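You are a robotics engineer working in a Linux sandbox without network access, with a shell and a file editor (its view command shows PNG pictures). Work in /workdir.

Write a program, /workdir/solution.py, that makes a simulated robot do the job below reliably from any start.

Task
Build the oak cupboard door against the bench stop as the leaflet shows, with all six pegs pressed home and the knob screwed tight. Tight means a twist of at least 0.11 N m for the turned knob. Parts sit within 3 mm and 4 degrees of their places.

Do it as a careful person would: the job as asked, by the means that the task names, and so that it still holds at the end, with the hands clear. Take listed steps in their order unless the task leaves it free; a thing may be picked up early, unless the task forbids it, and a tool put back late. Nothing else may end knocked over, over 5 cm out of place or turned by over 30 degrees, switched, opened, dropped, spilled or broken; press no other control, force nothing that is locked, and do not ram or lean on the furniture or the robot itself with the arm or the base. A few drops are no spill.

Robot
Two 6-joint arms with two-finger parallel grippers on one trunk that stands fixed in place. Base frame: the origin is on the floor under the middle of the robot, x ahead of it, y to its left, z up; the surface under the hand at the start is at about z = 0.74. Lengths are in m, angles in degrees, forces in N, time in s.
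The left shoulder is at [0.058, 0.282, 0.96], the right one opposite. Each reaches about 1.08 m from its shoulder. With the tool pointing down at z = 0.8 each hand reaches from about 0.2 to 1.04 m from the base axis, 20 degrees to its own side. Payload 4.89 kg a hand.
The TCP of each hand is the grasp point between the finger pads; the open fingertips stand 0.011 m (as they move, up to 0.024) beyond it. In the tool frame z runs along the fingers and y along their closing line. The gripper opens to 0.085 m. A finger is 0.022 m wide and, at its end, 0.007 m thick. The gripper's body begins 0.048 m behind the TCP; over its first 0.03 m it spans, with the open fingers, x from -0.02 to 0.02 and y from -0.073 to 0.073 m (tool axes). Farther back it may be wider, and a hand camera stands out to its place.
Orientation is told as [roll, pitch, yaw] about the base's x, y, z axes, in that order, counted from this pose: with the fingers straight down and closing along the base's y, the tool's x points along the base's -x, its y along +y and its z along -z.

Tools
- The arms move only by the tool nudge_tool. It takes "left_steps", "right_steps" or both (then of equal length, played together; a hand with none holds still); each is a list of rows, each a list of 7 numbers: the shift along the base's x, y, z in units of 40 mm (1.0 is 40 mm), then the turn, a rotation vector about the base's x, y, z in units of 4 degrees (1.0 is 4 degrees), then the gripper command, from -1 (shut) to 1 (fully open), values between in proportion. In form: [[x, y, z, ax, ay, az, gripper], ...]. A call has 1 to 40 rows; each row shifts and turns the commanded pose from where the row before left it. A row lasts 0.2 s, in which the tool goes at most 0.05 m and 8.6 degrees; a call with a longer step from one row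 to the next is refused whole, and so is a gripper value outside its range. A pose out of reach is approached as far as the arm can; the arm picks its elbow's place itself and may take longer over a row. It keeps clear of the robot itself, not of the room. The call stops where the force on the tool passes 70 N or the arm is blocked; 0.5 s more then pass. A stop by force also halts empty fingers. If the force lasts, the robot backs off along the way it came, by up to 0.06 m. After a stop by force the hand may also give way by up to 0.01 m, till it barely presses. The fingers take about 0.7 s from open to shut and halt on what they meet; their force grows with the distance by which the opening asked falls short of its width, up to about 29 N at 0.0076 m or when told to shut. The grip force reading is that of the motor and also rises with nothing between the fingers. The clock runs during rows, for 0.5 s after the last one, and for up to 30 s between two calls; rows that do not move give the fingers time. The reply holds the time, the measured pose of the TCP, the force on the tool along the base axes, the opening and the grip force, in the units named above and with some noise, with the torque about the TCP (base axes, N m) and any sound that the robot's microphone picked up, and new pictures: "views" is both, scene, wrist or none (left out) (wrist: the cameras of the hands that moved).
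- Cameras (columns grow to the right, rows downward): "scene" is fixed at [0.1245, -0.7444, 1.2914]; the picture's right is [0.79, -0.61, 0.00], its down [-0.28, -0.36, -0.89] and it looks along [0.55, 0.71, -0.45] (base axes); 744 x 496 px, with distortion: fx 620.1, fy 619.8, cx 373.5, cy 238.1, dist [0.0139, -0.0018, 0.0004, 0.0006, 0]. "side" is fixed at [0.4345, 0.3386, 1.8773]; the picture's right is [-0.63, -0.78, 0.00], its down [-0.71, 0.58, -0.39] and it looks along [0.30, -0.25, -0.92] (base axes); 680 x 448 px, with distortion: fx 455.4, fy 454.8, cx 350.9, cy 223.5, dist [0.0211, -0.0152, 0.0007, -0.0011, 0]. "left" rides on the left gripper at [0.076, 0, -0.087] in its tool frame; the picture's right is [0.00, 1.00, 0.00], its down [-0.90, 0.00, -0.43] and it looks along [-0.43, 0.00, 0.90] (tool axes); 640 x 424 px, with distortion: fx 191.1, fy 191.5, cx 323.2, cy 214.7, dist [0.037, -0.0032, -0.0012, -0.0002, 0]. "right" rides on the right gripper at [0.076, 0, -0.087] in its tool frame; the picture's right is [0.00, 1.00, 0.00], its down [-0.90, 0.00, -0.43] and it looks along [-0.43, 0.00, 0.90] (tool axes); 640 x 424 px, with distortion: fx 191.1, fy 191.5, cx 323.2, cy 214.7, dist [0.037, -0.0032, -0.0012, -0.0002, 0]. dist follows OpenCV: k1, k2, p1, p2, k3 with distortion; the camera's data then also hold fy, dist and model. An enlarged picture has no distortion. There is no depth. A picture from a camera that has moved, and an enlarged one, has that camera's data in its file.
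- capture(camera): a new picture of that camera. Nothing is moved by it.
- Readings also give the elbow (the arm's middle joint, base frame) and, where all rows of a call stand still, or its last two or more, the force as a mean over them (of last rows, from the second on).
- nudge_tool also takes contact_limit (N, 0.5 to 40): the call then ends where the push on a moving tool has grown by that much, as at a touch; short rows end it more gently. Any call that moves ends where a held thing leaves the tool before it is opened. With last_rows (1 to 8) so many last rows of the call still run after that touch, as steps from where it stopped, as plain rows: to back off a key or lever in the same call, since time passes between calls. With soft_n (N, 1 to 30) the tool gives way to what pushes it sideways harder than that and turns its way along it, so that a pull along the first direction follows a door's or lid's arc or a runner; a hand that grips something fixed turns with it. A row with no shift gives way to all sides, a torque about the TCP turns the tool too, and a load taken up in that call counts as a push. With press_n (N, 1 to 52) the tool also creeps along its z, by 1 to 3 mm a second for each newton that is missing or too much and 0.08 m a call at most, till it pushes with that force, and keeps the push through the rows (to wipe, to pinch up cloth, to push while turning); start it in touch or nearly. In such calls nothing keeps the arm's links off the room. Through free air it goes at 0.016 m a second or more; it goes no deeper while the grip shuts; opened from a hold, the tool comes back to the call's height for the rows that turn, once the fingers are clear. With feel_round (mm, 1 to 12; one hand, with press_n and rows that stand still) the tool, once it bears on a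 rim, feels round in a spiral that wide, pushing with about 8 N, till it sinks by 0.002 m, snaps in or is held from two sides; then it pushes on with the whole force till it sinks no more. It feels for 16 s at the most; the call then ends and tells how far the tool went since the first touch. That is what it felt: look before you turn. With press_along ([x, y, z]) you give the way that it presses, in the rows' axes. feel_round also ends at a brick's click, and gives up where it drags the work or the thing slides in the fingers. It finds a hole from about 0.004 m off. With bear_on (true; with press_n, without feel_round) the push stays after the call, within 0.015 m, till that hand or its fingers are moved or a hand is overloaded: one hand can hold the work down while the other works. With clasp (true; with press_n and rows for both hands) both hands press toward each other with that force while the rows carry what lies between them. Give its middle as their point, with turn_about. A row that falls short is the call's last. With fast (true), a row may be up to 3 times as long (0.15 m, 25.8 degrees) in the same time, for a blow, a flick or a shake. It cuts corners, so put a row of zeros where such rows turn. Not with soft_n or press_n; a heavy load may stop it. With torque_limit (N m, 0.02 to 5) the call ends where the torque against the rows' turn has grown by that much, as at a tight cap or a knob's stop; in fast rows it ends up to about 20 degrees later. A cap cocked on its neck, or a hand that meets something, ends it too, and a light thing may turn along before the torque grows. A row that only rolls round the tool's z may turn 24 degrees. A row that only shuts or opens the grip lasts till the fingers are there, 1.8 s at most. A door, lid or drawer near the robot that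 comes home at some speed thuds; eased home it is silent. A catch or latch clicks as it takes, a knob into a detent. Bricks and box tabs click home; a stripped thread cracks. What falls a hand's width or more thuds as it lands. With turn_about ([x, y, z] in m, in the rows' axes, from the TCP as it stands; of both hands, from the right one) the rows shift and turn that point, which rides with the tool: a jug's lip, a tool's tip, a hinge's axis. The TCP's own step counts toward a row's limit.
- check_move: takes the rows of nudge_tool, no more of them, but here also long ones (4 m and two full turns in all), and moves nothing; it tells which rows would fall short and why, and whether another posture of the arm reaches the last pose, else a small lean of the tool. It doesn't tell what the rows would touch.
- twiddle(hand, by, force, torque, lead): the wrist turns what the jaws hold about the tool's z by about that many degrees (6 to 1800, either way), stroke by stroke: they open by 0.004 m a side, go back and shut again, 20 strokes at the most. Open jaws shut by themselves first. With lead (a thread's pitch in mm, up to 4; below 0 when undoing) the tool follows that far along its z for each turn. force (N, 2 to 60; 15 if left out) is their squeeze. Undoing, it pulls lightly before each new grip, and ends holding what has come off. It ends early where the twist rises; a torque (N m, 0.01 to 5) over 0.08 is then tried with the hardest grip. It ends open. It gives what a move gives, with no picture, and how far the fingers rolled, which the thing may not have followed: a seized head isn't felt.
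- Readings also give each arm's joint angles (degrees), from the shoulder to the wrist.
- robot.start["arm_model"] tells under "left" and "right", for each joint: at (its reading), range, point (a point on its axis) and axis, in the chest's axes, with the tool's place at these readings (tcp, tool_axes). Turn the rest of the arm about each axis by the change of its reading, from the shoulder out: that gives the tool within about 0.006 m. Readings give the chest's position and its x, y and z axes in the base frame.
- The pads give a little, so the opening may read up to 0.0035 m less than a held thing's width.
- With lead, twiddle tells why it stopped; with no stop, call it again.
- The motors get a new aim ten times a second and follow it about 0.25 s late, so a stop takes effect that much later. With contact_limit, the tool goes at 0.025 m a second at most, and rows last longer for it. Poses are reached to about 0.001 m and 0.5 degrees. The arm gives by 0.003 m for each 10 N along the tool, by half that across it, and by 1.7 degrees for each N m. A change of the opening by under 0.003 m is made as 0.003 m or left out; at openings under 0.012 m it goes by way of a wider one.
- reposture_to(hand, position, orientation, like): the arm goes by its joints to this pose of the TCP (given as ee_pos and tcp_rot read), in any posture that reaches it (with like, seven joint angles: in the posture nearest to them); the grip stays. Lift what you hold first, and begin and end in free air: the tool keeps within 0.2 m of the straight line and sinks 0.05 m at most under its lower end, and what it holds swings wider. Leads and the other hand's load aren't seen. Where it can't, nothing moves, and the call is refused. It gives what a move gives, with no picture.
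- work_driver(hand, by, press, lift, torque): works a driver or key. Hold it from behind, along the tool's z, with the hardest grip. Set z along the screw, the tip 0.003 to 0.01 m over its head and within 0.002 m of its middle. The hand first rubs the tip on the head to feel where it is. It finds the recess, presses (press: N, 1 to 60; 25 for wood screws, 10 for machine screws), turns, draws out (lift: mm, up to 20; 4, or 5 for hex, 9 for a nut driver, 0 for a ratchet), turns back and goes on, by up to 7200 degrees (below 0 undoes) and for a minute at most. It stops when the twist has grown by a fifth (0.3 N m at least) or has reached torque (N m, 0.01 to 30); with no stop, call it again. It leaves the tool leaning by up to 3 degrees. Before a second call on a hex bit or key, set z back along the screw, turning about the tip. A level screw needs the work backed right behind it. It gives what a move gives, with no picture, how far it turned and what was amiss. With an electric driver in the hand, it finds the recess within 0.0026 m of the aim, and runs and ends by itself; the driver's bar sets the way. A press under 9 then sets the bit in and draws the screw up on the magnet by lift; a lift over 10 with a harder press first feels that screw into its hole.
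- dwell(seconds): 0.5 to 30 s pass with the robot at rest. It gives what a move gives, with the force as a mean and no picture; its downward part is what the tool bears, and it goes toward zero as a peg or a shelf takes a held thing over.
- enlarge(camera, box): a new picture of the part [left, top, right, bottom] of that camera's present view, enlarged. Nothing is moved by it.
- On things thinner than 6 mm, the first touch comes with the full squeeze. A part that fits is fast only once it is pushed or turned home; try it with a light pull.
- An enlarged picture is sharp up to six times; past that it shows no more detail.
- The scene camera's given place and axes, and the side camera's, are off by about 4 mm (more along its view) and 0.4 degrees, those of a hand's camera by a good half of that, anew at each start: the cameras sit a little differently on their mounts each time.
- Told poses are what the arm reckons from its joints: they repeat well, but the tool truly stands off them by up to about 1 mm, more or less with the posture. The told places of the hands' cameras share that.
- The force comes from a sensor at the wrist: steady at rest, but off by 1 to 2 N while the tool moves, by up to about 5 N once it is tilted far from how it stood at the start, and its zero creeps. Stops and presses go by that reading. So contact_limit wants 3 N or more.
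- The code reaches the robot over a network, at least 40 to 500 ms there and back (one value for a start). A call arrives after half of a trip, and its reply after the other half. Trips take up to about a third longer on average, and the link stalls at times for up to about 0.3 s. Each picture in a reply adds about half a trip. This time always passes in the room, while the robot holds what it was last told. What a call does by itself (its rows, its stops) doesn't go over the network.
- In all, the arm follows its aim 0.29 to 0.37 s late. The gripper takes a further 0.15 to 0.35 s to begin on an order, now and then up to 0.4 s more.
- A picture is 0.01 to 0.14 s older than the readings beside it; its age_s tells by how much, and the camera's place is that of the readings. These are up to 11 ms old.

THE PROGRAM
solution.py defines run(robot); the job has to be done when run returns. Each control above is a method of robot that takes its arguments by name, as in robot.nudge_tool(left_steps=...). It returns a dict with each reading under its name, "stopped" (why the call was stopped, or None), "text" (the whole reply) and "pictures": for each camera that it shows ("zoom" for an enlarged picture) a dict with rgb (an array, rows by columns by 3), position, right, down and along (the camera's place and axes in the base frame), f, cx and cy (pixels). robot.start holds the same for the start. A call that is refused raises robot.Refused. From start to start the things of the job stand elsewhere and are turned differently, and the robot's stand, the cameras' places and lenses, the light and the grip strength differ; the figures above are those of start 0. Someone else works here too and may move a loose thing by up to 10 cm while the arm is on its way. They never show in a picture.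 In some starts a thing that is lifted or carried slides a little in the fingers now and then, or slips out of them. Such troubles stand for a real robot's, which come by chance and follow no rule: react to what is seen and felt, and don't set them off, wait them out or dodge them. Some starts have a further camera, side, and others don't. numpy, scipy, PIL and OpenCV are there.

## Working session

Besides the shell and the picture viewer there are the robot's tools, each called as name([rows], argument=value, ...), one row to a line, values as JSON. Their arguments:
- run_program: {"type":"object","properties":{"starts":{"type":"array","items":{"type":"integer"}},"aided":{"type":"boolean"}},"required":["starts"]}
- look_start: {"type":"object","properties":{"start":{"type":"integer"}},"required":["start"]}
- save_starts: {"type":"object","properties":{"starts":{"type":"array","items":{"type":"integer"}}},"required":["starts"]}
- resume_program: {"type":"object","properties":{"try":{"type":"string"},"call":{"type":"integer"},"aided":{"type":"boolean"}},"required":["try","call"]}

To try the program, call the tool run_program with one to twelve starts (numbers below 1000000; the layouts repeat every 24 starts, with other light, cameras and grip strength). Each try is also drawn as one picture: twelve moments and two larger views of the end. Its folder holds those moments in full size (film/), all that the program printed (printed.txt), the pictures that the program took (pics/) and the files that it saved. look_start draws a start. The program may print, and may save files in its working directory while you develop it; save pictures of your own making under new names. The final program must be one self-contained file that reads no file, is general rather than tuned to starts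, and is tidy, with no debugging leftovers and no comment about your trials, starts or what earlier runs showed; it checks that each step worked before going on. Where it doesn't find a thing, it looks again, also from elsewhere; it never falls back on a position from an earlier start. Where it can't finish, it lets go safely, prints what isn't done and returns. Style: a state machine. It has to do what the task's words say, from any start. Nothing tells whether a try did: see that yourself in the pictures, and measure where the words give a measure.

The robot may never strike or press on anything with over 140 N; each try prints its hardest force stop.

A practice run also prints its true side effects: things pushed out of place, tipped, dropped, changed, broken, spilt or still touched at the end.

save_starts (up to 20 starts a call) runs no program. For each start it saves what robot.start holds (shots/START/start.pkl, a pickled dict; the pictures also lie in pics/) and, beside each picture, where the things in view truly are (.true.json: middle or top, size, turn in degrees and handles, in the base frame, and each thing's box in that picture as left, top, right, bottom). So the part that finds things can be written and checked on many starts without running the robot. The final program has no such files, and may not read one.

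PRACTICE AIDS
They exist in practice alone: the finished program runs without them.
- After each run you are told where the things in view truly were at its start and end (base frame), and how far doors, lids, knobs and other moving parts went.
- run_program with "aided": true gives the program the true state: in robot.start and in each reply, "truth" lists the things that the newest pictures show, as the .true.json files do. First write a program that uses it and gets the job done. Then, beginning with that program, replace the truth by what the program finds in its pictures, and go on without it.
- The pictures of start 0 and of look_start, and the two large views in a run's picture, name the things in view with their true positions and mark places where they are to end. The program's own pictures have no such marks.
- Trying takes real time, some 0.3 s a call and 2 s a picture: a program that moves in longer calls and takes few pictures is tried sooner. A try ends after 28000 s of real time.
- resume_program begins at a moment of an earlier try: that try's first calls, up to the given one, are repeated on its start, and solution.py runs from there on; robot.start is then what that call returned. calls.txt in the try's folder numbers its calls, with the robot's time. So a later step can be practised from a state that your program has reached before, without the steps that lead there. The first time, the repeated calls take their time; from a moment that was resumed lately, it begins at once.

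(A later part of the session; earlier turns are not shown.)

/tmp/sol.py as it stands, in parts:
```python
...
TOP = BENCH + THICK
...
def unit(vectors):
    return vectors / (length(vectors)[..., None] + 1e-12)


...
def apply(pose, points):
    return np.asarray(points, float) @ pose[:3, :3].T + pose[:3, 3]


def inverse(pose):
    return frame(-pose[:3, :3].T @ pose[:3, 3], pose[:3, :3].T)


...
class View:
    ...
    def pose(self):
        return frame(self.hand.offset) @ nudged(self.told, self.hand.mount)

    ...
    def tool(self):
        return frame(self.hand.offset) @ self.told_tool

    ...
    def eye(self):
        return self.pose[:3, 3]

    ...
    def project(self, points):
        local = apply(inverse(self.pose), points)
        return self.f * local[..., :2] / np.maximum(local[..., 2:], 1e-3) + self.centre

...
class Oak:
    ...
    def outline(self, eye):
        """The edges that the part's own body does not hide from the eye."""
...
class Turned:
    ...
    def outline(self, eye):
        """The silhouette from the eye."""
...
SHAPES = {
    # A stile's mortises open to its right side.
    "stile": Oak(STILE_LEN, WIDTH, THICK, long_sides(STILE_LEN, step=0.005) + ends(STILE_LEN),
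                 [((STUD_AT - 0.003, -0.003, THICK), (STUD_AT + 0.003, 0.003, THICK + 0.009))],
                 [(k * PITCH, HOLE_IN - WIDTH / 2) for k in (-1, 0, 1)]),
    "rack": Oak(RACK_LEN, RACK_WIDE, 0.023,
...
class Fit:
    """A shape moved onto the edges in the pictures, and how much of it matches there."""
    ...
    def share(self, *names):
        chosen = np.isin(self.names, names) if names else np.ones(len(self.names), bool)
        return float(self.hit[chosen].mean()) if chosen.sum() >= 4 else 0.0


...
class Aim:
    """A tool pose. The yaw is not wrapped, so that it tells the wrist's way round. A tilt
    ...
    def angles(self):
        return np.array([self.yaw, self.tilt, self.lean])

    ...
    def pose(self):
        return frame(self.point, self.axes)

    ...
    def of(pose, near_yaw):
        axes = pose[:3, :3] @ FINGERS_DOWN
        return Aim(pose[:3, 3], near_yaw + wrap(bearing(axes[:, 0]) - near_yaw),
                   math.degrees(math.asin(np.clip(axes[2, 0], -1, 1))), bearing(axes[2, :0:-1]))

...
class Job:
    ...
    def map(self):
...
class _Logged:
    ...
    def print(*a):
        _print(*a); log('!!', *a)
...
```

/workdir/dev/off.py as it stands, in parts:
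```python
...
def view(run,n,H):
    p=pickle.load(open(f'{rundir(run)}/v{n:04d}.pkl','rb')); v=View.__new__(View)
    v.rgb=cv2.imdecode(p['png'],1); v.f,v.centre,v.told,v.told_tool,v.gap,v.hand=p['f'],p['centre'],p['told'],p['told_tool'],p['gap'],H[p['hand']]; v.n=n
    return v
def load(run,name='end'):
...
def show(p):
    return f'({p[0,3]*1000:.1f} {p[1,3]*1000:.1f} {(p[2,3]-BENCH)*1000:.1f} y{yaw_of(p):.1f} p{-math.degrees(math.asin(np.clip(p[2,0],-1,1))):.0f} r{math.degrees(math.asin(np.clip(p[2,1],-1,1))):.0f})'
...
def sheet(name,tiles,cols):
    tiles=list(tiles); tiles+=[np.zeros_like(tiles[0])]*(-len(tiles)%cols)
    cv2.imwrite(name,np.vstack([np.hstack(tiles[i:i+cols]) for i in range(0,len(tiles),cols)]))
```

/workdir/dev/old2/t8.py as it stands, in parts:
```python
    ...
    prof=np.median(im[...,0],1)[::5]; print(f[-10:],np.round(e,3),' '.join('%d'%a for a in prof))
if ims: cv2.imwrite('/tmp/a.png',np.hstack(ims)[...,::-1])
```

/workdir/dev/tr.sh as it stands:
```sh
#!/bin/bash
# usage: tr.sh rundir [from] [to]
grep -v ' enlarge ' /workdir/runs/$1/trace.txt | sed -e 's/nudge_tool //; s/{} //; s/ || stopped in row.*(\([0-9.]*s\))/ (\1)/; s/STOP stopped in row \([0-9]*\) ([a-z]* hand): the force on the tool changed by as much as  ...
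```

```bash
cd /workdir/dev; W=150 ./tr.sh 025_start1 60 | grep -v '^#' | grep -v 'STATE\|groove' | cut -c4- | head -70
```

```text
fit rail v 61 (672.4 241.3 0.0 y178.1 p-0 r0) d [0.7,0.1,0.0] f1.00 h0.58 l1.00 r1.00
fit rail v 64 (671.7 241.8 0.0 y178.1 p-0 r0) d [-0.0,0.5,0.0] b1.00 h0.75 l1.00 r1.00
fit rail v 66 (648.0 362.9 0.0 y159.3 p-0 r0) d [1.4,-0.1,0.0] f1.00 h0.48 l1.00 r1.00
fit rail v 68 (646.6 363.5 0.0 y159.4 p-0 r0) d [-0.0,0.6,0.0] b1.00 h0.58 l1.00 r1.00
fit rail v 70 (752.5 113.7 0.0 y2.3 p-0 r0) d [0.0,0.0,0.0] f0.00 h0.00 l0.00 r0.00
!! the rails in the hinge stile: the rail is not where it was
fit stile v 83 (879.1 -0.5 0.0 y-90.1 p-0 r0) d [0.0,-0.0,0.0] b1.00 f1.00 h1.00 l0.83 r1.00
found 1.8s stile(694.6 -8.6 0.0 y-163.0 p-0 r0)1.00 rack(848.9 289.7 0.0 y89.9 p-0 r0)0.95 rail(671.9 241.2 0.0 y178.1 p-0 r0)0.95 rail(646.8 362.9
fit rail v 92 (660.6 145.5 0.0 y2.7 p-0 r0) d [-0.2,0.3,0.0] f1.00 h0.71 l1.00 r1.00
fit rail v 94 (660.9 145.5 0.0 y2.5 p-0 r0) d [0.1,0.3,0.0] f1.00 h0.67 l1.00 r0.97
lay stile left (694.6 -8.6 0.0 y-163.0 p-0 r0) aim [17.0,0.0,0.0] gap 0.051 cost 0.26 to (720.0 470.0 0.0 y180.0 p-0 r0) [-0.0,0.0,0.0]
reach stile left (694.6 -8.6 0.0 y-163.0 p-0 r0) aim [17.0,0.0,0.0] gap 0.051 cost 0.02 
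fit stile v 96 (695.0 -8.3 0.0 y-163.1 p-0 r0) d [0.4,0.4,0.0] h1.00 l1.00 r1.00
fit stile v 102 (721.1 470.4 0.0 y179.9 p-0 r0) d [0.1,0.2,0.0] h1.00 l1.00 r1.00
lay rail left (671.9 241.2 0.0 y178.1 p-0 r0) aim [-2.0,0.0,0.0] gap 0.051 cost 0.18 to (749.1 -0.3 0.0 y179.9 p-0 r0) [-0.0,0.0,0.0]
reach rail left (671.9 241.2 0.0 y178.1 p-0 r0) aim [-2.0,0.0,0.0] gap 0.051 cost 0.05 
fit rail v 104 (672.6 241.8 0.0 y178.1 p-0 r0) d [0.7,0.6,0.0] f1.00 h0.96 l1.00 r1.00
fit rail v 110 (748.4 -0.5 0.0 y180.0 p-0 r0) d [0.1,-0.0,0.0] f1.00 h1.00 l1.00 r1.00
reach rail left (748.4 -0.5 0.0 y180.0 p-0 r0) aim [-0.0,0.0,0.0] gap 0.051 cost -0.10 
fit rail v 111 (748.4 -0.5 0.0 y-180.0 p-0 r0) d [-0.0,-0.0,0.0] f1.00 h0.92 l0.95 r1.00
fit stile v 118 (880.0 -0.4 0.0 y-90.1 p-0 r0) d [0.9,0.1,0.0] b1.00 f1.00 h1.00 r0.93
fit rail v 118 (799.6 -0.6 0.0 y179.9 p-0 r0) d [-0.7,-0.2,0.0] f1.00 h0.65 l1.00 r1.00
lay board left (628.5 -144.8 0.0 y105.1 p-0 r0) aim [-75.0,0.0,0.0] gap 0.051 cost 0.10 to (600.0 -150.0 0.0 y90.0 p-0 r0) [-90.0,0.0,0.0]
reach board left (628.5 -144.8 0.0 y105.1 p-0 r0) aim [-75.0,0.0,0.0] gap 0.051 cost 0.08 
fit board v 120 (629.4 -144.6 0.0 y105.2 p-0 r0) d [0.8,0.1,0.0] f1.00 l1.00 r1.00
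!! the rails in the hinge stile: stopped in row 5 (left hand): the held thing left the tool; the commanded pose is now the measured one
fit stile v 136 (879.8 -0.5 0.0 y-90.1 p-0 r0) d [-0.2,-0.1,0.0] b1.00 f1.00 h1.00 l0.83 r0.88
fit rail v 136 (799.2 -0.7 0.0 y179.9 p-0 r0) d [-0.2,0.1,0.0] b0.00 f1.00 h0.44 l0.94 r0.75
found 1.8s stile(720.7 469.5 0.0 y179.9 p-0 r0)1.00 rack(848.7 289.4 0.0 y89.9 p-0 r0)0.94 rail(660.8 145.3 0.0 y2.6 p-0 r0)0.93 rail(646.6 362.8 0
lay peg left (847.4 171.3 6.6 y170.6 p-0 r0) aim [-9.0,0.0,0.0] gap 0.024 cost 0.21 to (760.0 230.0 6.3 y180.0 p-0 r0) [0.0,0.0,0.0]
reach peg left (847.4 171.3 6.6 y170.6 p-0 r0) aim [-9.0,0.0,0.0] gap 0.024 cost 0.16 
fit peg v 145 (847.9 171.7 6.6 y170.5 p-0 r0) d [0.5,0.4,0.0] h1.00 s1.00
fit peg v 152 (759.9 229.7 6.3 y-179.9 p-0 r0) d [0.3,-0.3,0.0] h1.00 s1.00
lay rail left (660.8 145.3 0.0 y2.6 p-0 r0) aim [3.0,0.0,0.0] gap 0.051 cost 0.07 to (750.0 124.7 0.0 y-0.1 p-0 r0) [-0.0,0.0,0.0]
reach rail left (660.8 145.3 0.0 y2.6 p-0 r0) aim [3.0,0.0,0.0] gap 0.051 cost 0.03 
fit rail v 154 (661.6 145.6 0.0 y2.6 p-0 r0) d [0.8,0.3,0.0] b1.00 h0.88 l1.00 r1.00
fit rail v 160 (750.2 124.6 0.0 y0.2 p-0 r0) d [-0.1,-0.1,0.0] b1.00 h0.92 l1.00 r1.00
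reach rail left (750.2 124.6 0.0 y0.2 p-0 r0) aim [0.0,0.0,0.0] gap 0.051 cost -0.10 
fit rail v 161 (750.3 124.6 0.0 y0.2 p-0 r0) d [0.1,-0.0,0.0] b1.00 h0.83 l1.00 r1.00
fit stile v 168 (880.2 -0.8 0.0 y-90.2 p-0 r0) d [0.4,-0.3,0.0] b1.00 f1.00 h1.00 r0.91
fit rail v 168 (799.8 -0.8 0.0 y179.8 p-0 r0) d [0.3,0.1,0.0] f1.00 h0.60 l1.00 r1.00
fit rail v 168 (800.0 123.9 0.0 y-0.2 p-0 r0) d [-0.2,-0.3,0.0] b1.00 h0.58 l1.00 r0.72
lay board left (628.0 -145.4 0.0 y104.9 p-0 r0) aim [-75.0,0.0,0.0] gap 0.051 cost 0.12 to (600.0 -150.0 0.0 y90.0 p-0 r0) [-90.0,0.0,0.0]
reach board left (628.0 -145.4 0.0 y104.9 p-0 r0) aim [-75.0,0.0,0.0] gap 0.051 cost 0.10 
fit board v 170 (628.7 -145.1 0.0 y104.7 p-0 r0) d [0.8,0.3,0.0] f0.82 l1.00 r1.00
fit board v 176 (600.5 -148.9 0.0 y89.9 p-0 r0) d [-0.2,1.4,0.0] f1.00 l1.00 r1.00
lay rail left (646.6 362.8 0.0 y159.3 p-0 r0) aim [-21.0,0.0,0.0] gap 0.051 cost 0.38 to (749.8 -125.4 0.0 y179.8 p-0 r0) [-0.0,0.0,0.0]
reach rail left (646.6 362.8 0.0 y159.3 p-0 r0) aim [-21.0,0.0,0.0] gap 0.051 cost 0.12 
fit rail v 178 (647.4 362.8 0.0 y159.3 p-0 r0) d [0.9,-0.0,0.0] f1.00 h1.00 l1.00 r1.00
fit rail v 184 (750.0 -125.1 0.0 y179.6 p-0 r0) d [-0.2,-0.2,0.0] f1.00 h1.00 l1.00 r1.00
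reach rail left (750.0 -125.1 0.0 y179.6 p-0 r0) aim [-0.0,0.0,0.0] gap 0.051 cost 0.04 
fit rail v 186 (750.3 -125.0 0.0 y179.7 p-0 r0) d [0.3,0.1,0.0] f1.00 h0.67 l1.00 r1.00
fit stile v 193 (880.3 -0.6 0.0 y-90.0 p-0 r0) d [0.2,0.2,0.0] b1.00 f1.00 h1.00 r0.81
fit rail v 193 (799.8 -0.8 0.0 y179.9 p-0 r0) d [-0.2,-0.0,0.0] f1.00 h0.64 l1.00 r1.00
fit rail v 193 (799.9 124.3 0.0 y-0.0 p-0 r0) d [0.1,0.5,0.0] b1.00 h0.53 l1.00 r1.00
fit rail v 193 (799.8 -125.4 0.0 y179.8 p-0 r0) d [-0.2,-0.2,0.0] f1.00 h0.65 l1.00 r0.97
stand_peg peg left (870.3 244.0 32.0 y22.9 p90 r0) aim [-120.0,20.0,0.0] gap 0.024 cost 0.53 to (875.3 -0.6 36.0 y60.0 p90 r0) [-83.0,20.0,0.0]
reach peg left (870.3 244.0 32.0 y22.9 p90 r0) aim [-120.0,20.0,0.0] gap 0.024 cost 0.40 
fit edge v 195 (870.9 244.5 32.0 y23.7 p90 r0) d [0.6,0.5,0.0] h1.00
fit edge v 199 (875.6 -1.9 60.4 y-135.4 p89 r0) d [0.1,-1.0,0.0] h1.00 s1.00
stand_peg peg left (986.9 317.1 6.6 y-57.1 p-0 r0) aim [-57.0,45.0,0.0] gap 0.024 cost 0.57 to (875.2 -125.6 36.0 y100.0 p90 r0) [100.0,-45.0,0.0]
reach peg left (986.9 317.1 6.6 y-57.1 p-0 r0) aim [-57.0,45.0,0.0] gap 0.024 cost 0.14 
fit peg v 209 (988.0 316.5 6.6 y-55.2 p-0 r0) d [1.1,-0.7,0.0] h1.00 s1.00
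fit edge v 214 (874.3 -123.9 60.6 y-61.4 p86 r-1) d [-0.6,0.8,-0.4] h1.00
stand_peg peg left (828.3 289.4 32.0 y25.0 p90 r0) aim [-0.0,0.0,0.0] gap 0.024 cost 0.24 to (875.4 124.4 36.0 y20.0 p90 r0) [-5.0,-0.0,0.0]
reach peg left (828.3 289.4 32.0 y25.0 p90 r0) aim [-0.0,0.0,0.0] gap 0.024 cost 0.16 
fit edge v 226 (828.8 290.0 32.0 y28.7 p90 r0) d [0.6,0.6,0.0] h0.90
fit edge v 230 (876.0 124.7 60.5 y-31.2 p88 r-2) d [0.2,0.1,-0.8] h1.00 s1.00
lay board left (600.5 -148.9 0.0 y89.9 p-0 r0) aim [90.0,0.0,0.0] gap 0.051 cost 0.16 to (685.3 -62.9 0.0 y90.0 p-0 r0) [90.0,0.0,0.0]
reach board left (600.5 -148.9 0.0 y89.9 p-0 r0) aim [90.0,0.0,0.0] gap 0.051 cost 0.10 
```

View /workdir/runs/025_start1/film.png

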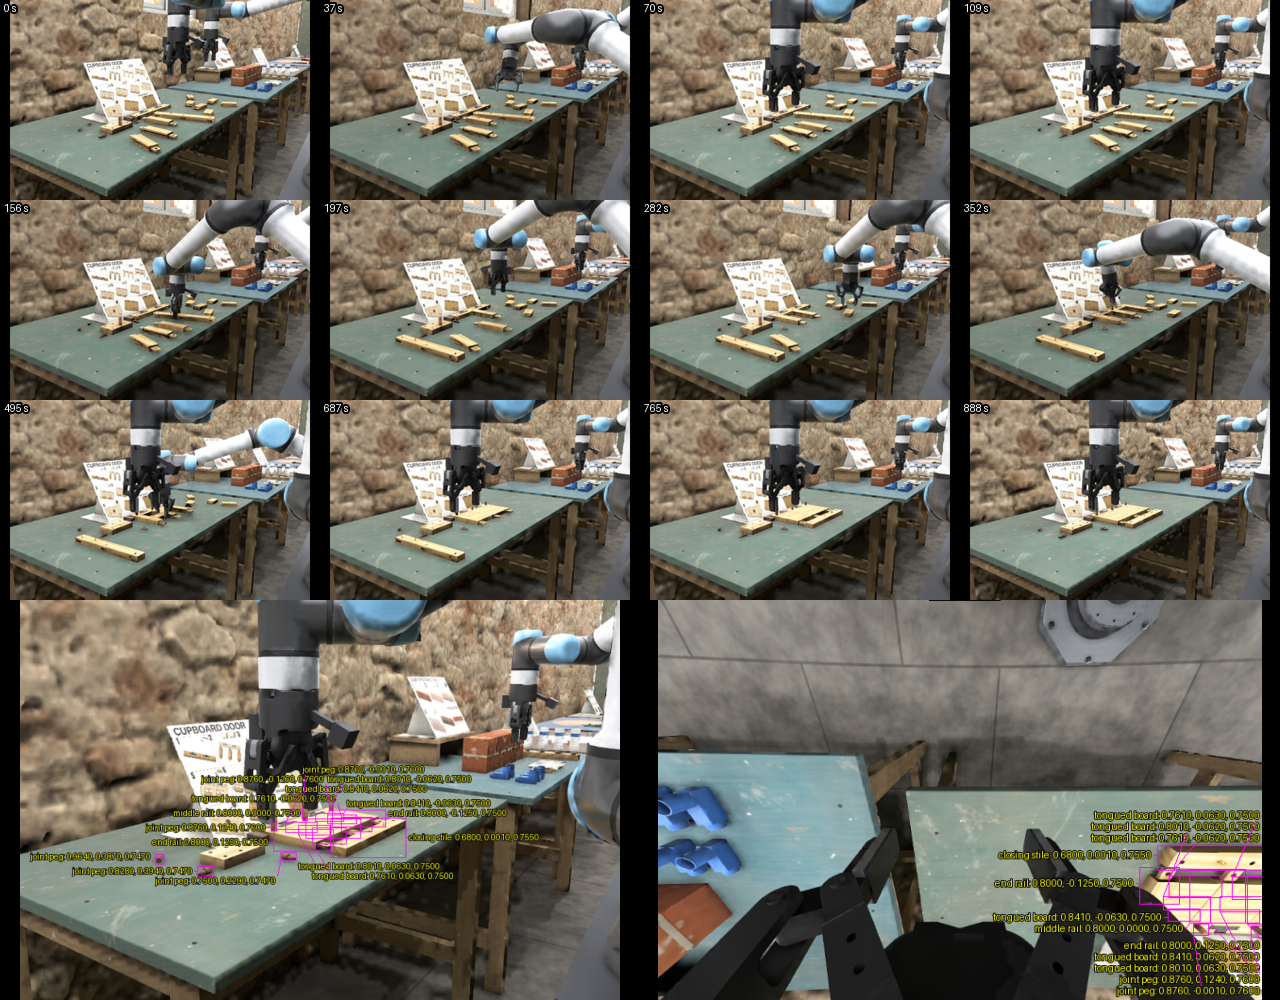

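```bash
cd /workdir/dev; cat > why.sh <<'E'
#!/bin/bash
# usage: why.sh run [lines before] : context of each trouble
W=${W:-210} ./tr.sh $1 | grep -v 'STATE\|^>> found' | grep -B${2:-7} '>> !!' | grep -v '^#[0-9]* L n[0-9]* d[^>]*>[^>]*R n' | sed 's/^>> //'
E
chmod +x why.sh; ./why.sh 025_start2 9 | head -56
```

```text
fit rail v 82 (598.0 0.1 0.0 y0.0 p-0 r0) d [-0.0,-0.0,0.0] b1.00 h0.88 l1.00 r1.00
#83 {cl4} L n1 d[0.3,-0.1,-0.2] g0.20 -> [0.5977,0.0002,0.7636] [0.0,0.0,0.0] F[-0.2,-0.2,0.4] gap 0.0516 t=173.9
#84 L n1 d[0.0,0.0,0.0] g-1.00 -> [0.5977,0.0002,0.7636] [0.0,0.0,0.0] F[0.0,-0.3,0.5] gap 0.04 t=176.1
#85 L n3 d[-0.1,0.4,0.4] g-1.00 -> [0.5977,0.0002,0.7636] [0.0,0.0,0.0] F[-0.8,0.1,1.7] gap 0.04 t=177.8
#86 {cl10} L n4 d[53.4,0.0,0.1] g-1.00 -> [0.6489,0.0009,0.7636] [0.1,0.3,-0.1] F[-8.2,1.2,1.4] gap 0.04 t=181.1
#87 L n1 d[0.0,0.0,0.0] g0.20 -> [0.649,0.001,0.7637] [0.1,0.3,-0.1] F[-0.1,-0.4,0.5] gap 0.0516 t=183.1
#88 L n8 d[74.4,-0.6,108.6] g1.00 -> [0.7258,0.0003,0.8722] [-0.3,0.0,-0.1] F[0.0,-0.3,0.4] gap 0.0852 t=185.8
fit stile v 89 (729.0 0.4 0.0 y-90.2 p-0 r0) d [1.0,0.0,0.0] b1.00 f1.00 h1.00 l0.86 r0.88
fit rail v 89 (651.1 0.9 0.0 y-0.3 p-0 r0) d [2.0,-0.0,0.0] f0.00 h0.67 l1.00 r1.00
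!! the rails in the hinge stile: the rail is not home
--
fit board v 150 (559.7 -249.9 0.0 y89.8 p-0 r0) d [-1.1,-0.2,0.0] b1.00 l1.00 r1.00
lay knob right (726.5 -183.6 20.0 y9.7 p90 r0) aim [80.0,0.0,0.0] gap 0.039 cost 0.34 to (760.0 -230.0 20.0 y0.0 p90 r0) [70.0,-0.0,0.0]
reach knob right (726.5 -183.6 20.0 y9.7 p90 r0) aim [80.0,0.0,0.0] gap 0.039 cost 0.31 
#151 L n23 d[-60.7,775.2,184.8] g1.00 -> [0.4986,0.5501,0.9486] [0.4,-0.2,0.2] F[0.1,-0.3,0.2] gap 0.0852 t=314.6
#152 R n15 d[226.7,366.3,-129.8] g-0.09 -> [0.7287,-0.184,0.8203] [-0.2,0.0,79.7] F[-0.3,-0.2,-0.2] gap 0.0391 t=318.8
fit knob v 153 (726.7 -188.6 20.0 y9.1 p90 r0) d [0.1,-4.9,0.0] h0.71
#154 {cl4} R n3 d[0.2,-5.0,-44.9] g-0.09 -> [0.7287,-0.1893,0.7756] [-0.2,0.1,79.7] F[0.3,-0.2,0.1] gap 0.0391 t=322.4
#155 R n1 d[0.0,0.0,0.0] g-1.00 -> [0.7287,-0.1893,0.7757] [-0.2,0.1,79.2] F[-0.2,0.0,0.4] gap 0.0 t=324.3
#156 R n1 d[0.0,0.0,0.0] g-0.09 -> [0.7287,-0.1893,0.7757] [-0.2,0.1,79.2] F[-0.1,0.1,0.5] gap 0.0389 t=326.2
!! the rails in the hinge stile: the fingers missed the knob
--
#219 {cl4} L n1 d[-0.0,-0.1,-9.0] g-1.00 -> [0.6994,-0.1237,0.8006] [0.2,-44.7,-0.1] F[-1.4,-0.3,-1.3] gap 0.0132 t=453.2 TOUCH
#220 L n3 d[3.6,1.8,3.8] g-1.00 -> [0.702,-0.1224,0.8049] [-0.3,-45.0,0.2] F[-1.5,-0.3,-1.7] gap 0.0132 t=454.9
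#221 {cl4} L n1 d[0.3,0.2,-9.2] g-1.00 -> [0.7027,-0.1216,0.8005] [-0.3,-45.0,0.2] F[-1.4,-0.3,-1.2] gap 0.0132 t=456.5 TOUCH
#222 L n3 d[-2.2,-4.7,3.9] g-1.00 -> [0.7,-0.126,0.8045] [-0.3,-45.0,0.2] F[-1.5,-0.4,-1.5] gap 0.0132 t=458.1
#223 {cl4} L n1 d[0.2,-0.1,-9.0] g-1.00 -> [0.7008,-0.1268,0.8004] [-0.3,-45.0,0.2] F[-1.3,-0.2,-1.1] gap 0.0132 t=459.8 TOUCH
#224 L n3 d[-0.3,4.9,4.0] g-1.00 -> [0.6999,-0.1216,0.8045] [0.7,-45.0,-0.5] F[-1.5,-1.0,-1.5] gap 0.0132 t=461.5
#225 {cl4} L n1 d[0.2,-0.1,-9.0] g-1.00 -> [0.7004,-0.1215,0.8002] [0.7,-45.0,-0.5] F[-1.7,-0.9,-0.9] gap 0.0132 t=463.1 TOUCH
#226 L n3 d[2.6,-4.8,4.2] g-1.00 -> [0.7024,-0.1268,0.8044] [-0.3,-45.0,0.2] F[-1.6,0.4,-1.6] gap 0.0132 t=464.8
#227 {cl4} L n1 d[0.2,0.2,-9.0] g-1.00 -> [0.7031,-0.1264,0.8001] [-0.3,-45.1,0.2] F[-1.0,-0.5,-1.2] gap 0.0132 t=466.3 TOUCH
!! the pegs in the hinge stile: the hole was not found
--
reach peg left (617.2 242.8 6.6 y-4.2 p-0 r0) aim [-4.0,45.0,0.0] gap 0.024 cost 0.14 
#266 R n16 d[-221.9,-425.4,131.9] g1.00 -> [0.5027,-0.5509,0.9497] [-0.3,0.3,-0.3] F[-0.1,-0.3,-0.6] gap 0.0852 t=550.2
#267 L n13 d[104.5,-306.3,-139.3] g-0.43 -> [0.6042,0.2435,0.8088] [0.0,-45.0,-4.2] F[-2.0,-0.6,-1.8] gap 0.024 t=553.9
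fit peg v 268 (619.1 242.7 6.6 y-3.9 p-0 r0) d [1.9,-0.1,0.0] h1.00 s0.90
#269 {cl4} L n3 d[2.1,-0.1,-48.0] g-0.43 -> [0.6061,0.2441,0.7637] [0.0,-45.0,-4.1] F[-1.0,-0.1,-1.6] gap 0.024 t=557.7 TOUCH
#270 L n3 d[0.4,-0.5,1.0] g-0.43 -> [0.6069,0.2431,0.7645] [0.0,-45.0,-3.7] F[-1.5,0.0,-1.7] gap 0.024 t=559.3
#271 L n1 d[0.0,0.0,0.0] g-1.00 -> [0.6069,0.2431,0.7645] [0.0,-45.0,-3.7] F[-1.7,-0.1,-1.7] gap 0.0132 t=561.0
#272 L n20 d[131.8,-105.2,46.9] g-1.00 -> [0.7392,0.1379,0.8116] [-0.1,44.9,39.8] F[-0.6,0.7,0.1] gap 0.0132 t=566.3
fit edge v 273 (724.7 125.8 61.1 y4.5 p90 r-0) d [0.0,0.0,0.0] h0.28
!! the pegs in the hinge stile: the peg has slid in the fingers
--
#310 L n3 d[-0.8,0.3,34.6] g-1.00 -> [0.7229,0.1263,0.8166] [0.0,0.3,0.5] F[-0.2,-0.3,-0.2] gap 0.0 t=638.1
lay board right (559.5 -247.9 0.0 y90.2 p-0 r0) aim [-90.0,0.0,0.0] gap 0.051 cost 0.19 to (533.6 -61.0 0.0 y89.9 p-0 r0) [-90.0,0.0,0.0]
reach board right (559.5 -247.9 0.0 y90.2 p-0 r0) aim [-90.0,0.0,0.0] gap 0.051 cost 0.09 
#311 L n16 d[-222.9,423.7,131.7] g1.00 -> [0.4996,0.5497,0.9475] [0.5,0.1,0.1] F[-0.9,-0.6,-0.1] gap 0.0852 t=642.7
#312 R n17 d[59.7,278.2,-139.7] g0.20 -> [0.5614,-0.2732,0.8105] [-0.3,0.0,-89.7] F[0.9,-0.8,0.4] gap 0.0508 t=647.2
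fit board v 313 (560.1 -248.9 0.0 y90.0 p-0 r0) d [0.6,-1.0,0.0] f1.00 l1.00 r1.00
#314 {cl4} R n3 d[0.7,-0.8,-45.0] g0.20 -> [0.5625,-0.2739,0.7657] [-0.3,0.0,-89.7] F[0.7,-0.5,0.2] gap 0.0508 t=650.9
#315 R n1 d[0.0,0.0,0.0] g-1.00 -> [0.5626,-0.2739,0.766] [-0.1,0.2,-90.1] F[1.0,0.3,2.6] gap 0.04 t=653.2
#316 R n11 d[-26.7,187.9,30.4] g-1.00 -> [0.5403,-0.1128,0.7998] [0.3,0.0,-90.1] F[0.9,-0.3,-0.4] gap 0.0103 t=655.6 STOP stopped in row 7 (right hand): the held thing left the tool; the commanded pose is now t
!! the boards in their grooves: stopped in row 7 (right hand): the held thing left the tool; the commanded pose is now the measured one
--
#468 R n18 d[41.5,160.8,32.9] g-0.15 -> [0.5727,0.1282,0.7968] [-0.3,-0.1,-0.7] F[0.7,-0.1,-0.1] gap 0.0364 t=1002.7
```

```bash
cd /workdir/dev; cat > vf.py <<'E'
# vf.py run n1 n2 ... : shows views with the fits made on them (green: result, red: start)
from off import *
run=sys.argv[1]; sc,H,d=load(run); T=[]
for n in map(int,sys.argv[2:]):
    v=view(run,n,H); im=np.clip(v.rgb[...,::-1]*float(os.environ.get('G',1.0)),0,255).astype(np.uint8).copy()
    for vs,kind,p0,p1 in d['fits']:
        if n in vs:
            shp=SHAPES.get(kind) or SHAPES[os.environ.get('K','peg')]
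            for p,c in((p0,(0,0,255)),(p1,(0,255,0))):
                for q in v.project(apply(p,shp.outline(apply(inverse(p),v.eye)).points)): cv2.circle(im,tuple(np.round(q).astype(int)),0,c,1)
    im=cv2.resize(im,(640,424)); cv2.putText(im,str(n),(3,14),0,0.5,(255,255,0)); T.append(im)
sheet('/tmp/a.png',T,2)
E
python3 vf.py 025_start2 89 153 273 212; W=200 ./tr.sh 025_start2 205 218 | grep -v STATE
```

```text
#205 {'press_n': 38,'press_along': [0,0,-1]} L n15 d[0.0,0.0,0.0] g-1.00 -> [0.7245,0.0005,0.7999] [-0.2,-0.2,-0.1] F[-9.8,5.3,37.9] gap 0.0 t=425.2 || heard: snap
#206 L n3 d[-0.7,-0.1,35.0] g-1.00 -> [0.7239,0.0011,0.8158] [0.2,0.2,-0.1] F[-0.4,0.0,-0.2] gap 0.0 t=426.8
>> stand_peg peg left (578.5 212.3 6.6 y-179.5 p-0 r0) aim [0.0,-45.0,0.0] gap 0.024 cost 0.43 to (723.4 -124.5 36.0 y180.0 p90 r0) [-0.0,45.0,0.0]
>> reach peg left (578.5 212.3 6.6 y-179.5 p-0 r0) aim [0.0,-45.0,0.0] gap 0.024 cost 0.10 
#207 L n11 d[-132.8,211.3,-6.9] g-0.43 -> [0.5906,0.2122,0.809] [0.3,45.1,0.7] F[-0.1,0.1,2.0] gap 0.024 t=430.6
>> fit peg v 208 (579.8 212.0 6.6 y179.5 p-0 r0) d [1.3,-0.3,0.0] h0.92 s1.00
#209 {cl4} L n3 d[1.4,-0.5,-48.0] g-0.43 -> [0.5917,0.2109,0.7638] [0.2,45.2,-0.5] F[-0.7,-0.3,2.6] gap 0.024 t=434.4 TOUCH
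#210 L n3 d[0.7,0.9,1.0] g-0.43 -> [0.5929,0.2124,0.7649] [-0.3,44.8,-0.3] F[-0.1,0.0,1.5] gap 0.024 t=436.1
#211 L n1 d[0.0,0.0,0.0] g-1.00 -> [0.5929,0.2123,0.7649] [-0.3,44.8,-0.3] F[-0.4,0.0,1.4] gap 0.0132 t=437.8
#212 L n20 d[111.6,-336.7,47.6] g-1.00 -> [0.7037,-0.124,0.8125] [0.2,-44.7,-0.1] F[-1.8,-0.4,-1.5] gap 0.0132 t=443.0
>> fit edge v 213 (723.5 -124.1 59.9 y-9.7 p87 r1) d [0.8,-0.1,-1.0] h1.00 s1.00
#214 L n3 d[-2.3,0.3,-8.1] g-1.00 -> [0.7019,-0.1239,0.8041] [-0.3,-45.0,0.2] F[-1.4,-0.6,-1.2] gap 0.0132 t=445.3
#215 {cl4} L n1 d[-0.1,-0.1,-8.9] g-1.00 -> [0.7021,-0.1238,0.8009] [-0.3,-45.0,0.2] F[-1.9,-0.8,-1.4] gap 0.0132 t=446.9 TOUCH
#216 L n3 d[2.1,-0.3,3.5] g-1.00 -> [0.7041,-0.1247,0.8046] [0.2,-45.4,-0.2] F[-1.7,-0.1,-2.0] gap 0.0132 t=448.5
#217 {cl4} L n1 d[0.1,0.2,-9.1] g-1.00 -> [0.7044,-0.1247,0.8004] [0.2,-45.4,-0.1] F[-1.3,-0.3,-0.6] gap 0.0132 t=450.0 TOUCH
#218 L n3 d[-5.2,0.6,4.0] g-1.00 -> [0.6993,-0.1239,0.8045] [0.2,-44.7,-0.2] F[-1.3,0.2,-1.8] gap 0.0132 t=451.7Traceback (most recent call last):
  File "/workdir/dev/vf.py", line 5, in <module>
    v=view(run,n,H); im=np.clip(v.rgb[...,::-1]*float(os.environ.get('G',1.0)),0,255).astype(np.uint8).copy()
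  File "/workdir/dev/off.py", line 13, in view
    p=pickle.load(open(f'{rundir(run)}/v{n:04d}.pkl','rb')); v=View.__new__(View)
                  ~~~~^^^^^^^^^^^^^^^^^^^^^^^^^^^^^^^^^^^^
FileNotFoundError: [Errno 2] No such file or directory: '/workdir/runs/025_start2/v0212.pkl'
```

View /tmp/a.png

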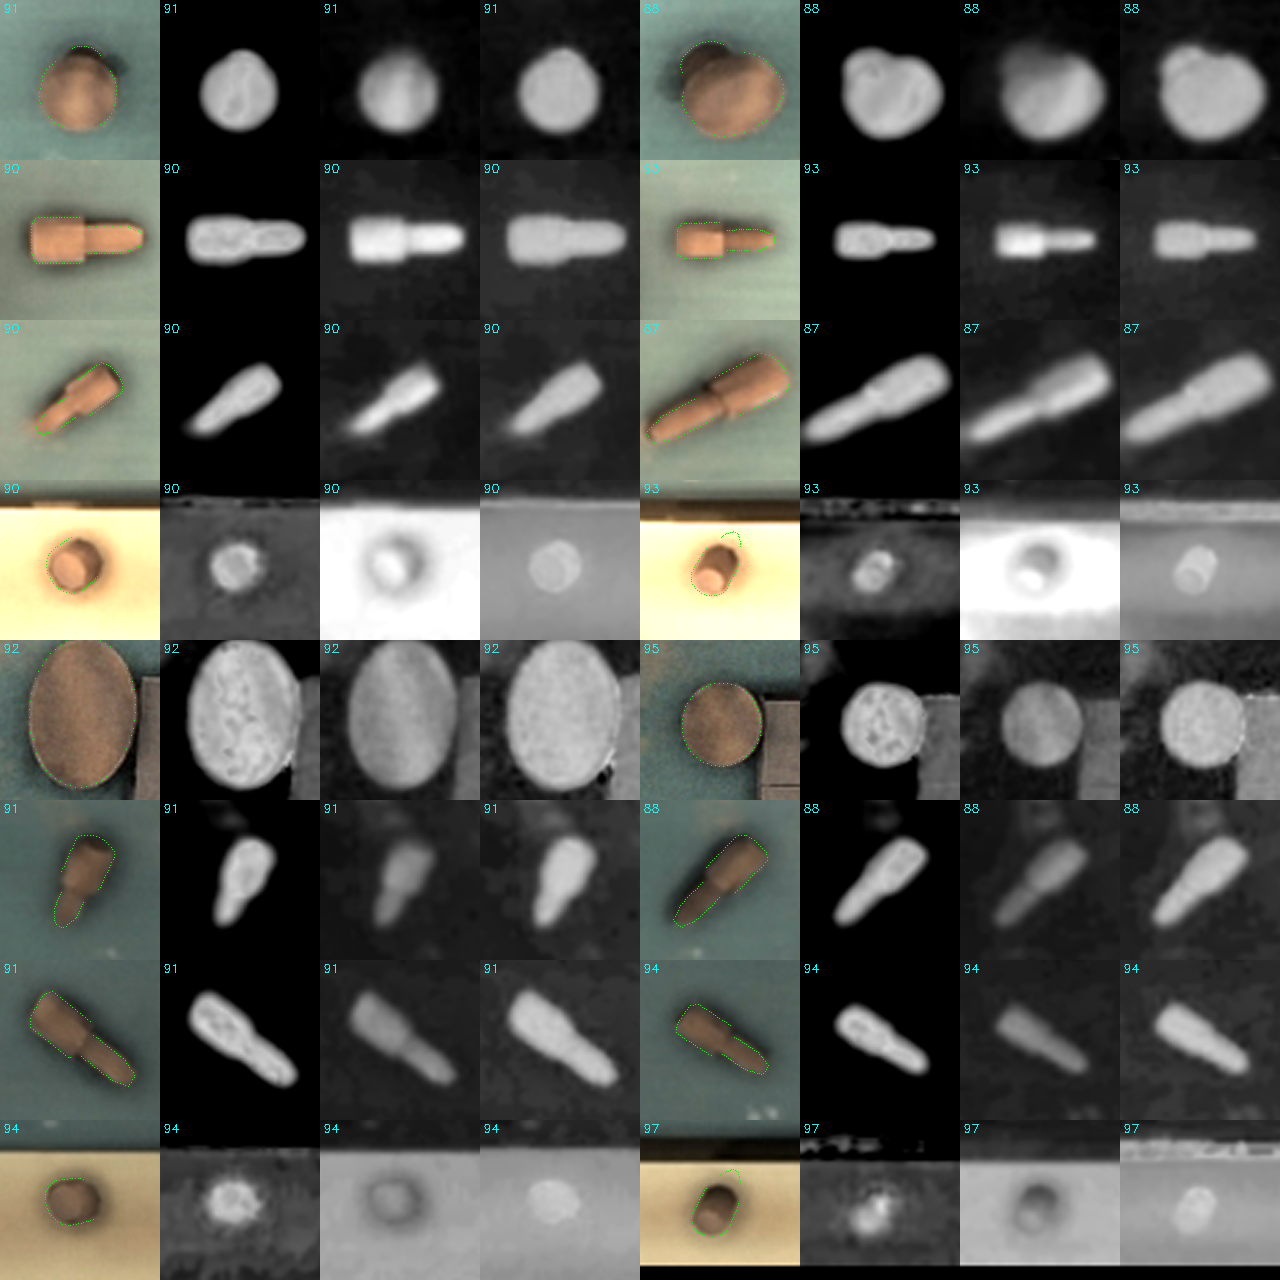

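```bash
cd /workdir/dev; sed -i 's/^run=sys.argv\[1\];/os.system("rm -f \/tmp\/a.png"); run=sys.argv[1];/' vf.py; G=1.3 python3 vf.py 025_start2 89 153 273 213
```

```text
(no output)
```

View /tmp/a.png

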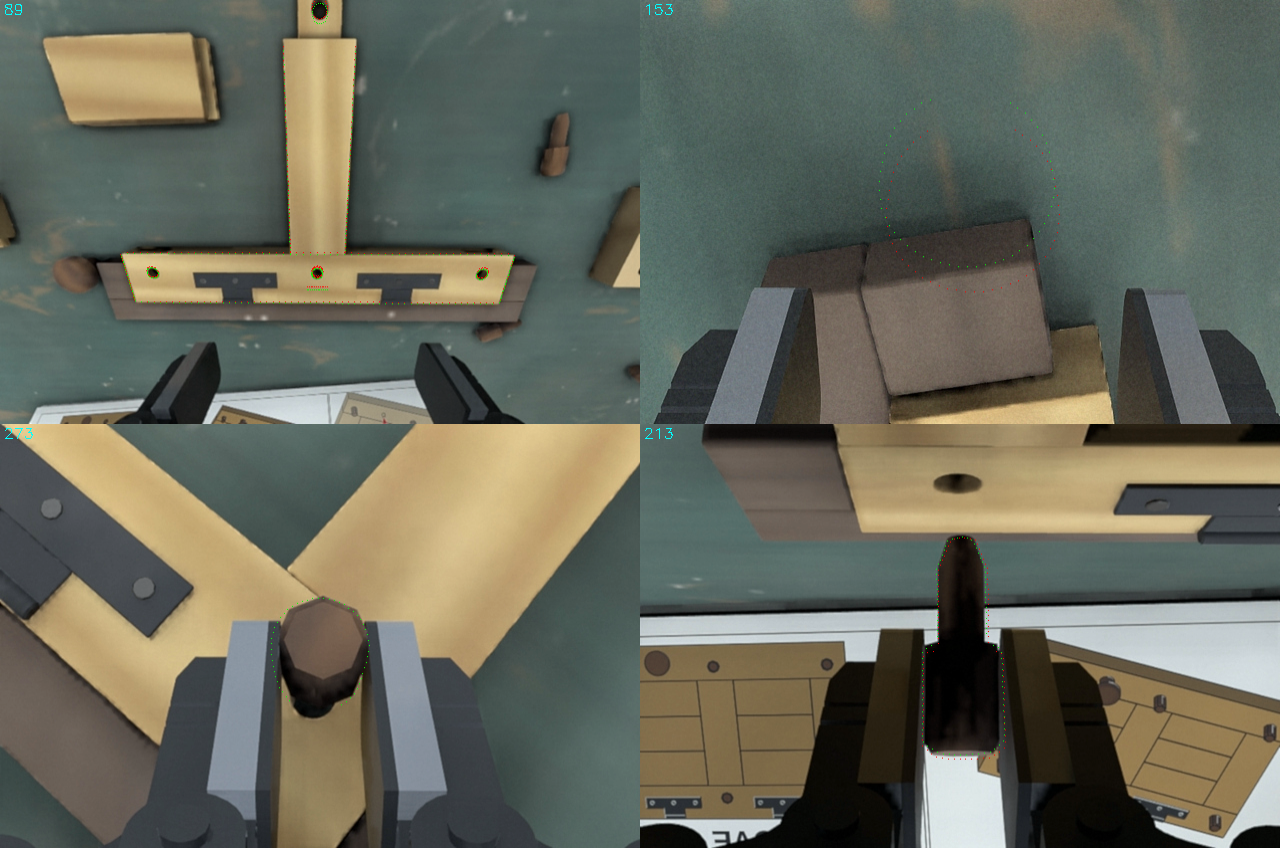

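```bash
cd /workdir/dev; cat > t3.py <<'E'
from off import *
np.set_printoptions(precision=2,suppress=True,linewidth=200)
for run in sys.argv[1:]:
    sc,H,d=load(run)
    for n,h in H.items():
        vs=[f[0] for f in d['fits'] if len(f[0])>=4 and f[1]=='stile' and view(run,f[0][0],H).hand is h][0]
        print(run,n,'mount',h.mount[:3]*1000,h.mount[3:],'off',h.offset*1000,len(vs),[tuple(np.round(Aim.of(view(run,k,H).told_tool,0).angles[:2]).astype(int).tolist()) for k in vs])
E
python3 t3.py 024_start1 025_start1 024_start2 025_start2; for r in 025_start1 025_start2; do grep 'fit stile' ../runs/$r/trace.txt | awk '$6 ~ /^\((72|73|87|88)/ {printf "%s:%s ", $5, substr($6,2)}'; echo; done; ls ../runs/025_start2 | grep -v pkl
```

```text
024_start1 left mount [-0.11  0.5  -1.55] [-0.26  0.15 -0.01] off [0.   0.   0.82] 10 [(-163, 0), (-163, -25), (-163, 20), (-73, 0), (-73, -25), (17, 0), (17, -25), (17, 20), (107, 0), (107, -25)]
024_start1 right mount [ 1.22  1.03 -0.33] [-0.13  0.13 -0.02] off [-0.75  0.21  0.37] 7 [(-73, 0), (-73, -25), (17, 0), (17, -25), (17, 20), (107, 0), (107, -25)]
025_start1 left mount [ 0.2   1.05 -1.6 ] [-0.13  0.09  0.  ] off [0.   0.   0.71] 10 [(-163, 0), (-163, -25), (-163, 20), (-73, 0), (-73, -25), (17, 0), (17, -25), (17, 20), (107, 0), (107, -25)]
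025_start1 right mount [ 1.04  1.48 -0.35] [ 0.01  0.17 -0.08] off [-1.25 -0.09  0.27] 7 [(-73, 0), (-73, -25), (17, 0), (17, -25), (17, 20), (107, 0), (107, -25)]
024_start2 left mount [-1.4  -0.39  1.93] [-0.29 -0.01 -0.22] off [0.   0.   2.03] 9 [(177, 0), (-93, 0), (-93, -25), (-93, 20), (-3, 0), (-3, -25), (87, 0), (87, -25), (87, 20)]
024_start2 right mount [ 0.9  -2.41 -0.53] [-0.21 -0.04 -0.11] off [-2.14  0.55 -0.04] 9 [(-95, 0), (-95, -25), (-95, 20), (-5, 0), (-5, -25), (85, 0), (85, -25), (85, 20), (175, 0)]
025_start2 left mount [-1.38  0.09  1.85] [-0.13 -0.01 -0.15] off [0.   0.   1.74] 9 [(177, 0), (-93, 0), (-93, -25), (-93, 20), (-3, 0), (-3, -25), (87, 0), (87, -25), (87, 20)]
025_start2 right mount [ 0.36 -2.29 -0.69] [-0.18  0.08 -0.05] off [-2.26  0.73 -0.27] 9 [(-95, 0), (-95, -25), (-95, 20), (-5, 0), (-5, -25), (85, 0), (85, -25), (85, 20), (175, 0)]
42:879.2 59:880.5 12:879.1 83:879.1 102:721.1 118:880.0 136:879.8 168:880.2 193:880.3 258:880.1 279:879.9 299:880.1 319:880.1 339:880.6 359:880.6 362:720.9 374:880.6 387:880.2 406:880.4 425:880.3 440:880.6 459:880.6 482:880.4 501:880.2 520:880.4 
39:728.5 60:730.8 5:728.0 89:729.0 95:728.9 117:729.4 142:729.0 162:728.8 192:728.8 236:728.8 282:728.7 325:728.9 359:729.2 379:729.4 399:729.3 419:729.4 439:729.2 459:728.9 473:729.6 479:729.3 508:729.0 527:729.0 536:729.1 555:729.4 574:729.2 593:729.3 622:729.1 
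calls.txt
film
film.png
pics
printed.txt
solution.py
trace.txt
```

```bash
cd /workdir/dev; cat > t1.py <<'E'
from off import *
np.set_printoptions(precision=2,suppress=True,linewidth=200)
run='025_start2'; sc,H,d=load(run)
v=view(run,213,H)
def ray(v,px): return v.pose[:3,:3]@np.r_[(np.array(px)-v.centre)/v.f,1]
r=ray(v,(958-640,483.5-424)); print('eye',v.eye*1000,'tool',v.tool[:3,3]*1000,unit(r))
for z in (-2,-1,0,1,2): print(z,(v.eye+r*(TOP+z/1000-v.eye[2])/r[2])*1000)
for vs,kind,p0,p1 in d['fits']:
    if vs==(213,):
        for p in(p0,p1): print('foot',apply(p,(0.028,0,0))*1000,'rel tool',(apply(p,(0.028,0,0))-v.tool[:3,3])*1000)
for sp in [(0.005,0.005,0.005,0,0,0.5),(0.005,0.005,0.005,0,0,0)]:
    f=Fit([v],SHAPES['stile'],sc.hinge.pose,0.004,sp); print(show(f.pose),f.share(),len(f.hit))
print(show(sc.hinge.pose),show(sc.stop))
E
python3 t1.py; W=170 ./tr.sh 025_start2 228 265 | grep -v STATE | grep -A12 stand_peg | cut -c1-170 | head -14;  W=170 ./tr.sh 025_start2 194 204 | grep -v STATE
```

```text
eye [ 590.27 -126.08  821.89] tool [ 703.7  -124.    814.24] [ 0.91  0.01 -0.41]
-2 [ 728.8 -124.6  759. ]
-1 [ 726.6  -124.62  760.  ]
0 [ 724.39 -124.65  761.  ]
1 [ 722.19 -124.67  762.  ]
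2 [ 719.99 -124.69  763.  ]
foot [ 722.62 -123.88  772.94] rel tool [ 18.92   0.12 -41.3 ]
foot [ 725.13 -124.33  771.99] rel tool [ 21.43  -0.33 -42.25]
(731.3 0.1 -0.9 y-90.0 p-0 r0) 0.9259259259259259 81
(731.3 0.1 -0.9 y-90.0 p-0 r0) 0.9259259259259259 81
(729.1 0.5 0.0 y-90.0 p-0 r0) (708.5 -0.0 0.0 y-0.2 p-0 r0)
>> stand_peg peg right (812.9 -237.1 6.6 y-16.0 p-0 r0) aim [-16.0,45.0,0.0] gap 0.024 cost 0.38 to (723.4 -124.0 36.0 y-40.0 p90 r0) [-40.0,-45.0,0.0]
>> reach peg right (812.9 -237.1 6.6 y-16.0 p-0 r0) aim [-16.0,45.0,0.0] gap 0.024 cost 0.16 
#251 R n16 d[300.9,316.6,-139.4] g-0.43 -> [0.8038,-0.2347,0.8103] [-0.2,-45.0,-15.7] F[2.1,0.2,-0.4] gap 0.0244 t=514.3
>> fit peg v 252 (814.2 -237.9 6.6 y-16.1 p-0 r0) d [1.3,-0.7,0.0] h1.00 s1.00
#253 {cl4} R n3 d[1.1,-0.6,-47.8] g-0.43 -> [0.8042,-0.2349,0.7649] [-0.1,-45.0,-15.7] F[2.7,-0.6,1.6] gap 0.0244 t=518.2 TOUCH
#254 R n3 d[0.2,-0.2,1.0] g-0.43 -> [0.8043,-0.2351,0.766] [-0.2,-45.0,-16.2] F[2.3,-0.6,-0.2] gap 0.0244 t=519.8
#255 R n1 d[0.0,0.0,0.0] g-1.00 -> [0.8051,-0.2357,0.7659] [-0.1,-45.0,-16.2] F[1.6,-0.4,0.1] gap 0.0132 t=521.5
#256 R n20 d[-64.3,98.3,47.1] g-1.00 -> [0.7397,-0.1376,0.8127] [-0.4,44.8,-40.3] F[-2.3,0.0,1.2] gap 0.0132 t=526.6
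>> fit edge v 257 (723.8 -125.0 60.2 y163.7 p87 r-1) d [1.0,-0.3,-0.4] h0.79
#258 R n3 d[0.2,0.2,-8.9] g-1.00 -> [0.7398,-0.1374,0.8041] [-0.4,44.7,-40.3] F[-2.4,0.3,1.1] gap 0.0132 t=529.0
#259 {cl4} R n1 d[0.2,0.1,-9.0] g-1.00 -> [0.7401,-0.1372,0.7951] [-0.3,45.3,-40.2] F[-1.7,0.6,1.4] gap 0.0132 t=530.6
#260 {cl18} R n1 d[0.1,0.1,-7.0] g-1.00 -> [0.7399,-0.1373,0.7898] [0.1,45.2,-39.9] F[-3.3,0.0,5.0] gap 0.0132 t=532.0
#261 R n1 d[0.0,0.0,0.0] g-0.43 -> [0.7398,-0.1374,0.7898] [0.2,45.1,-39.8] F[-2.3,0.0,1.1] gap 0.024 t=534.1
--
#195 {cl4} L n4 d[0.2,0.6,-45.2] g-0.43 -> [0.6774,0.2892,0.7901] [0.1,0.1,-9.6] F[-0.2,-0.3,0.5] gap 0.0244 t=404.7
#196 L n1 d[0.0,0.0,0.0] g-1.00 -> [0.6773,0.2892,0.7901] [0.1,0.1,-9.6] F[-0.3,-0.2,0.7] gap 0.0132 t=406.3
#197 L n13 d[46.2,-288.9,29.0] g-1.00 -> [0.7237,0.0001,0.8194] [0.0,-0.2,-5.3] F[-0.3,-0.2,0.1] gap 0.0132 t=410.1
>> fit edge v 198 (724.5 -0.2 60.9 y19.9 p88 r0) d [0.6,-0.2,-0.4] h1.00 s0.68
#199 L n3 d[-0.0,0.1,-9.1] g-1.00 -> [0.7236,-0.0001,0.8103] [0.0,-0.2,-4.8] F[-0.3,0.2,0.5] gap 0.0132 t=412.5
#200 {cl4} L n1 d[0.0,0.2,-9.1] g-1.00 -> [0.7233,0.0002,0.8013] [0.0,-0.2,-4.8] F[-0.5,0.2,1.3] gap 0.0132 t=413.9
#201 {cl18} L n1 d[0.1,0.1,-7.1] g-1.00 -> [0.7236,0.0002,0.7957] [0.0,-0.2,-4.8] F[-1.3,0.1,4.2] gap 0.0132 t=415.3
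#202 L n1 d[0.0,0.0,0.0] g-0.43 -> [0.7238,0.0001,0.7935] [0.3,0.2,-4.8] F[-0.4,-0.3,0.9] gap 0.024 t=417.0
#203 L n4 d[0.1,0.2,33.6] g-1.00 -> [0.7237,0.0004,0.8275] [-0.2,0.1,-0.1] F[-0.3,0.3,0.0] gap 0.0 t=418.9
#204 {cl4} L n2 d[0.0,0.0,-30.9] g-1.00 -> [0.724,0.0001,0.8064] [-0.2,0.1,-0.1] F[-0.5,0.1,0.3] gap 0.0 t=421.1 TOUCH
```

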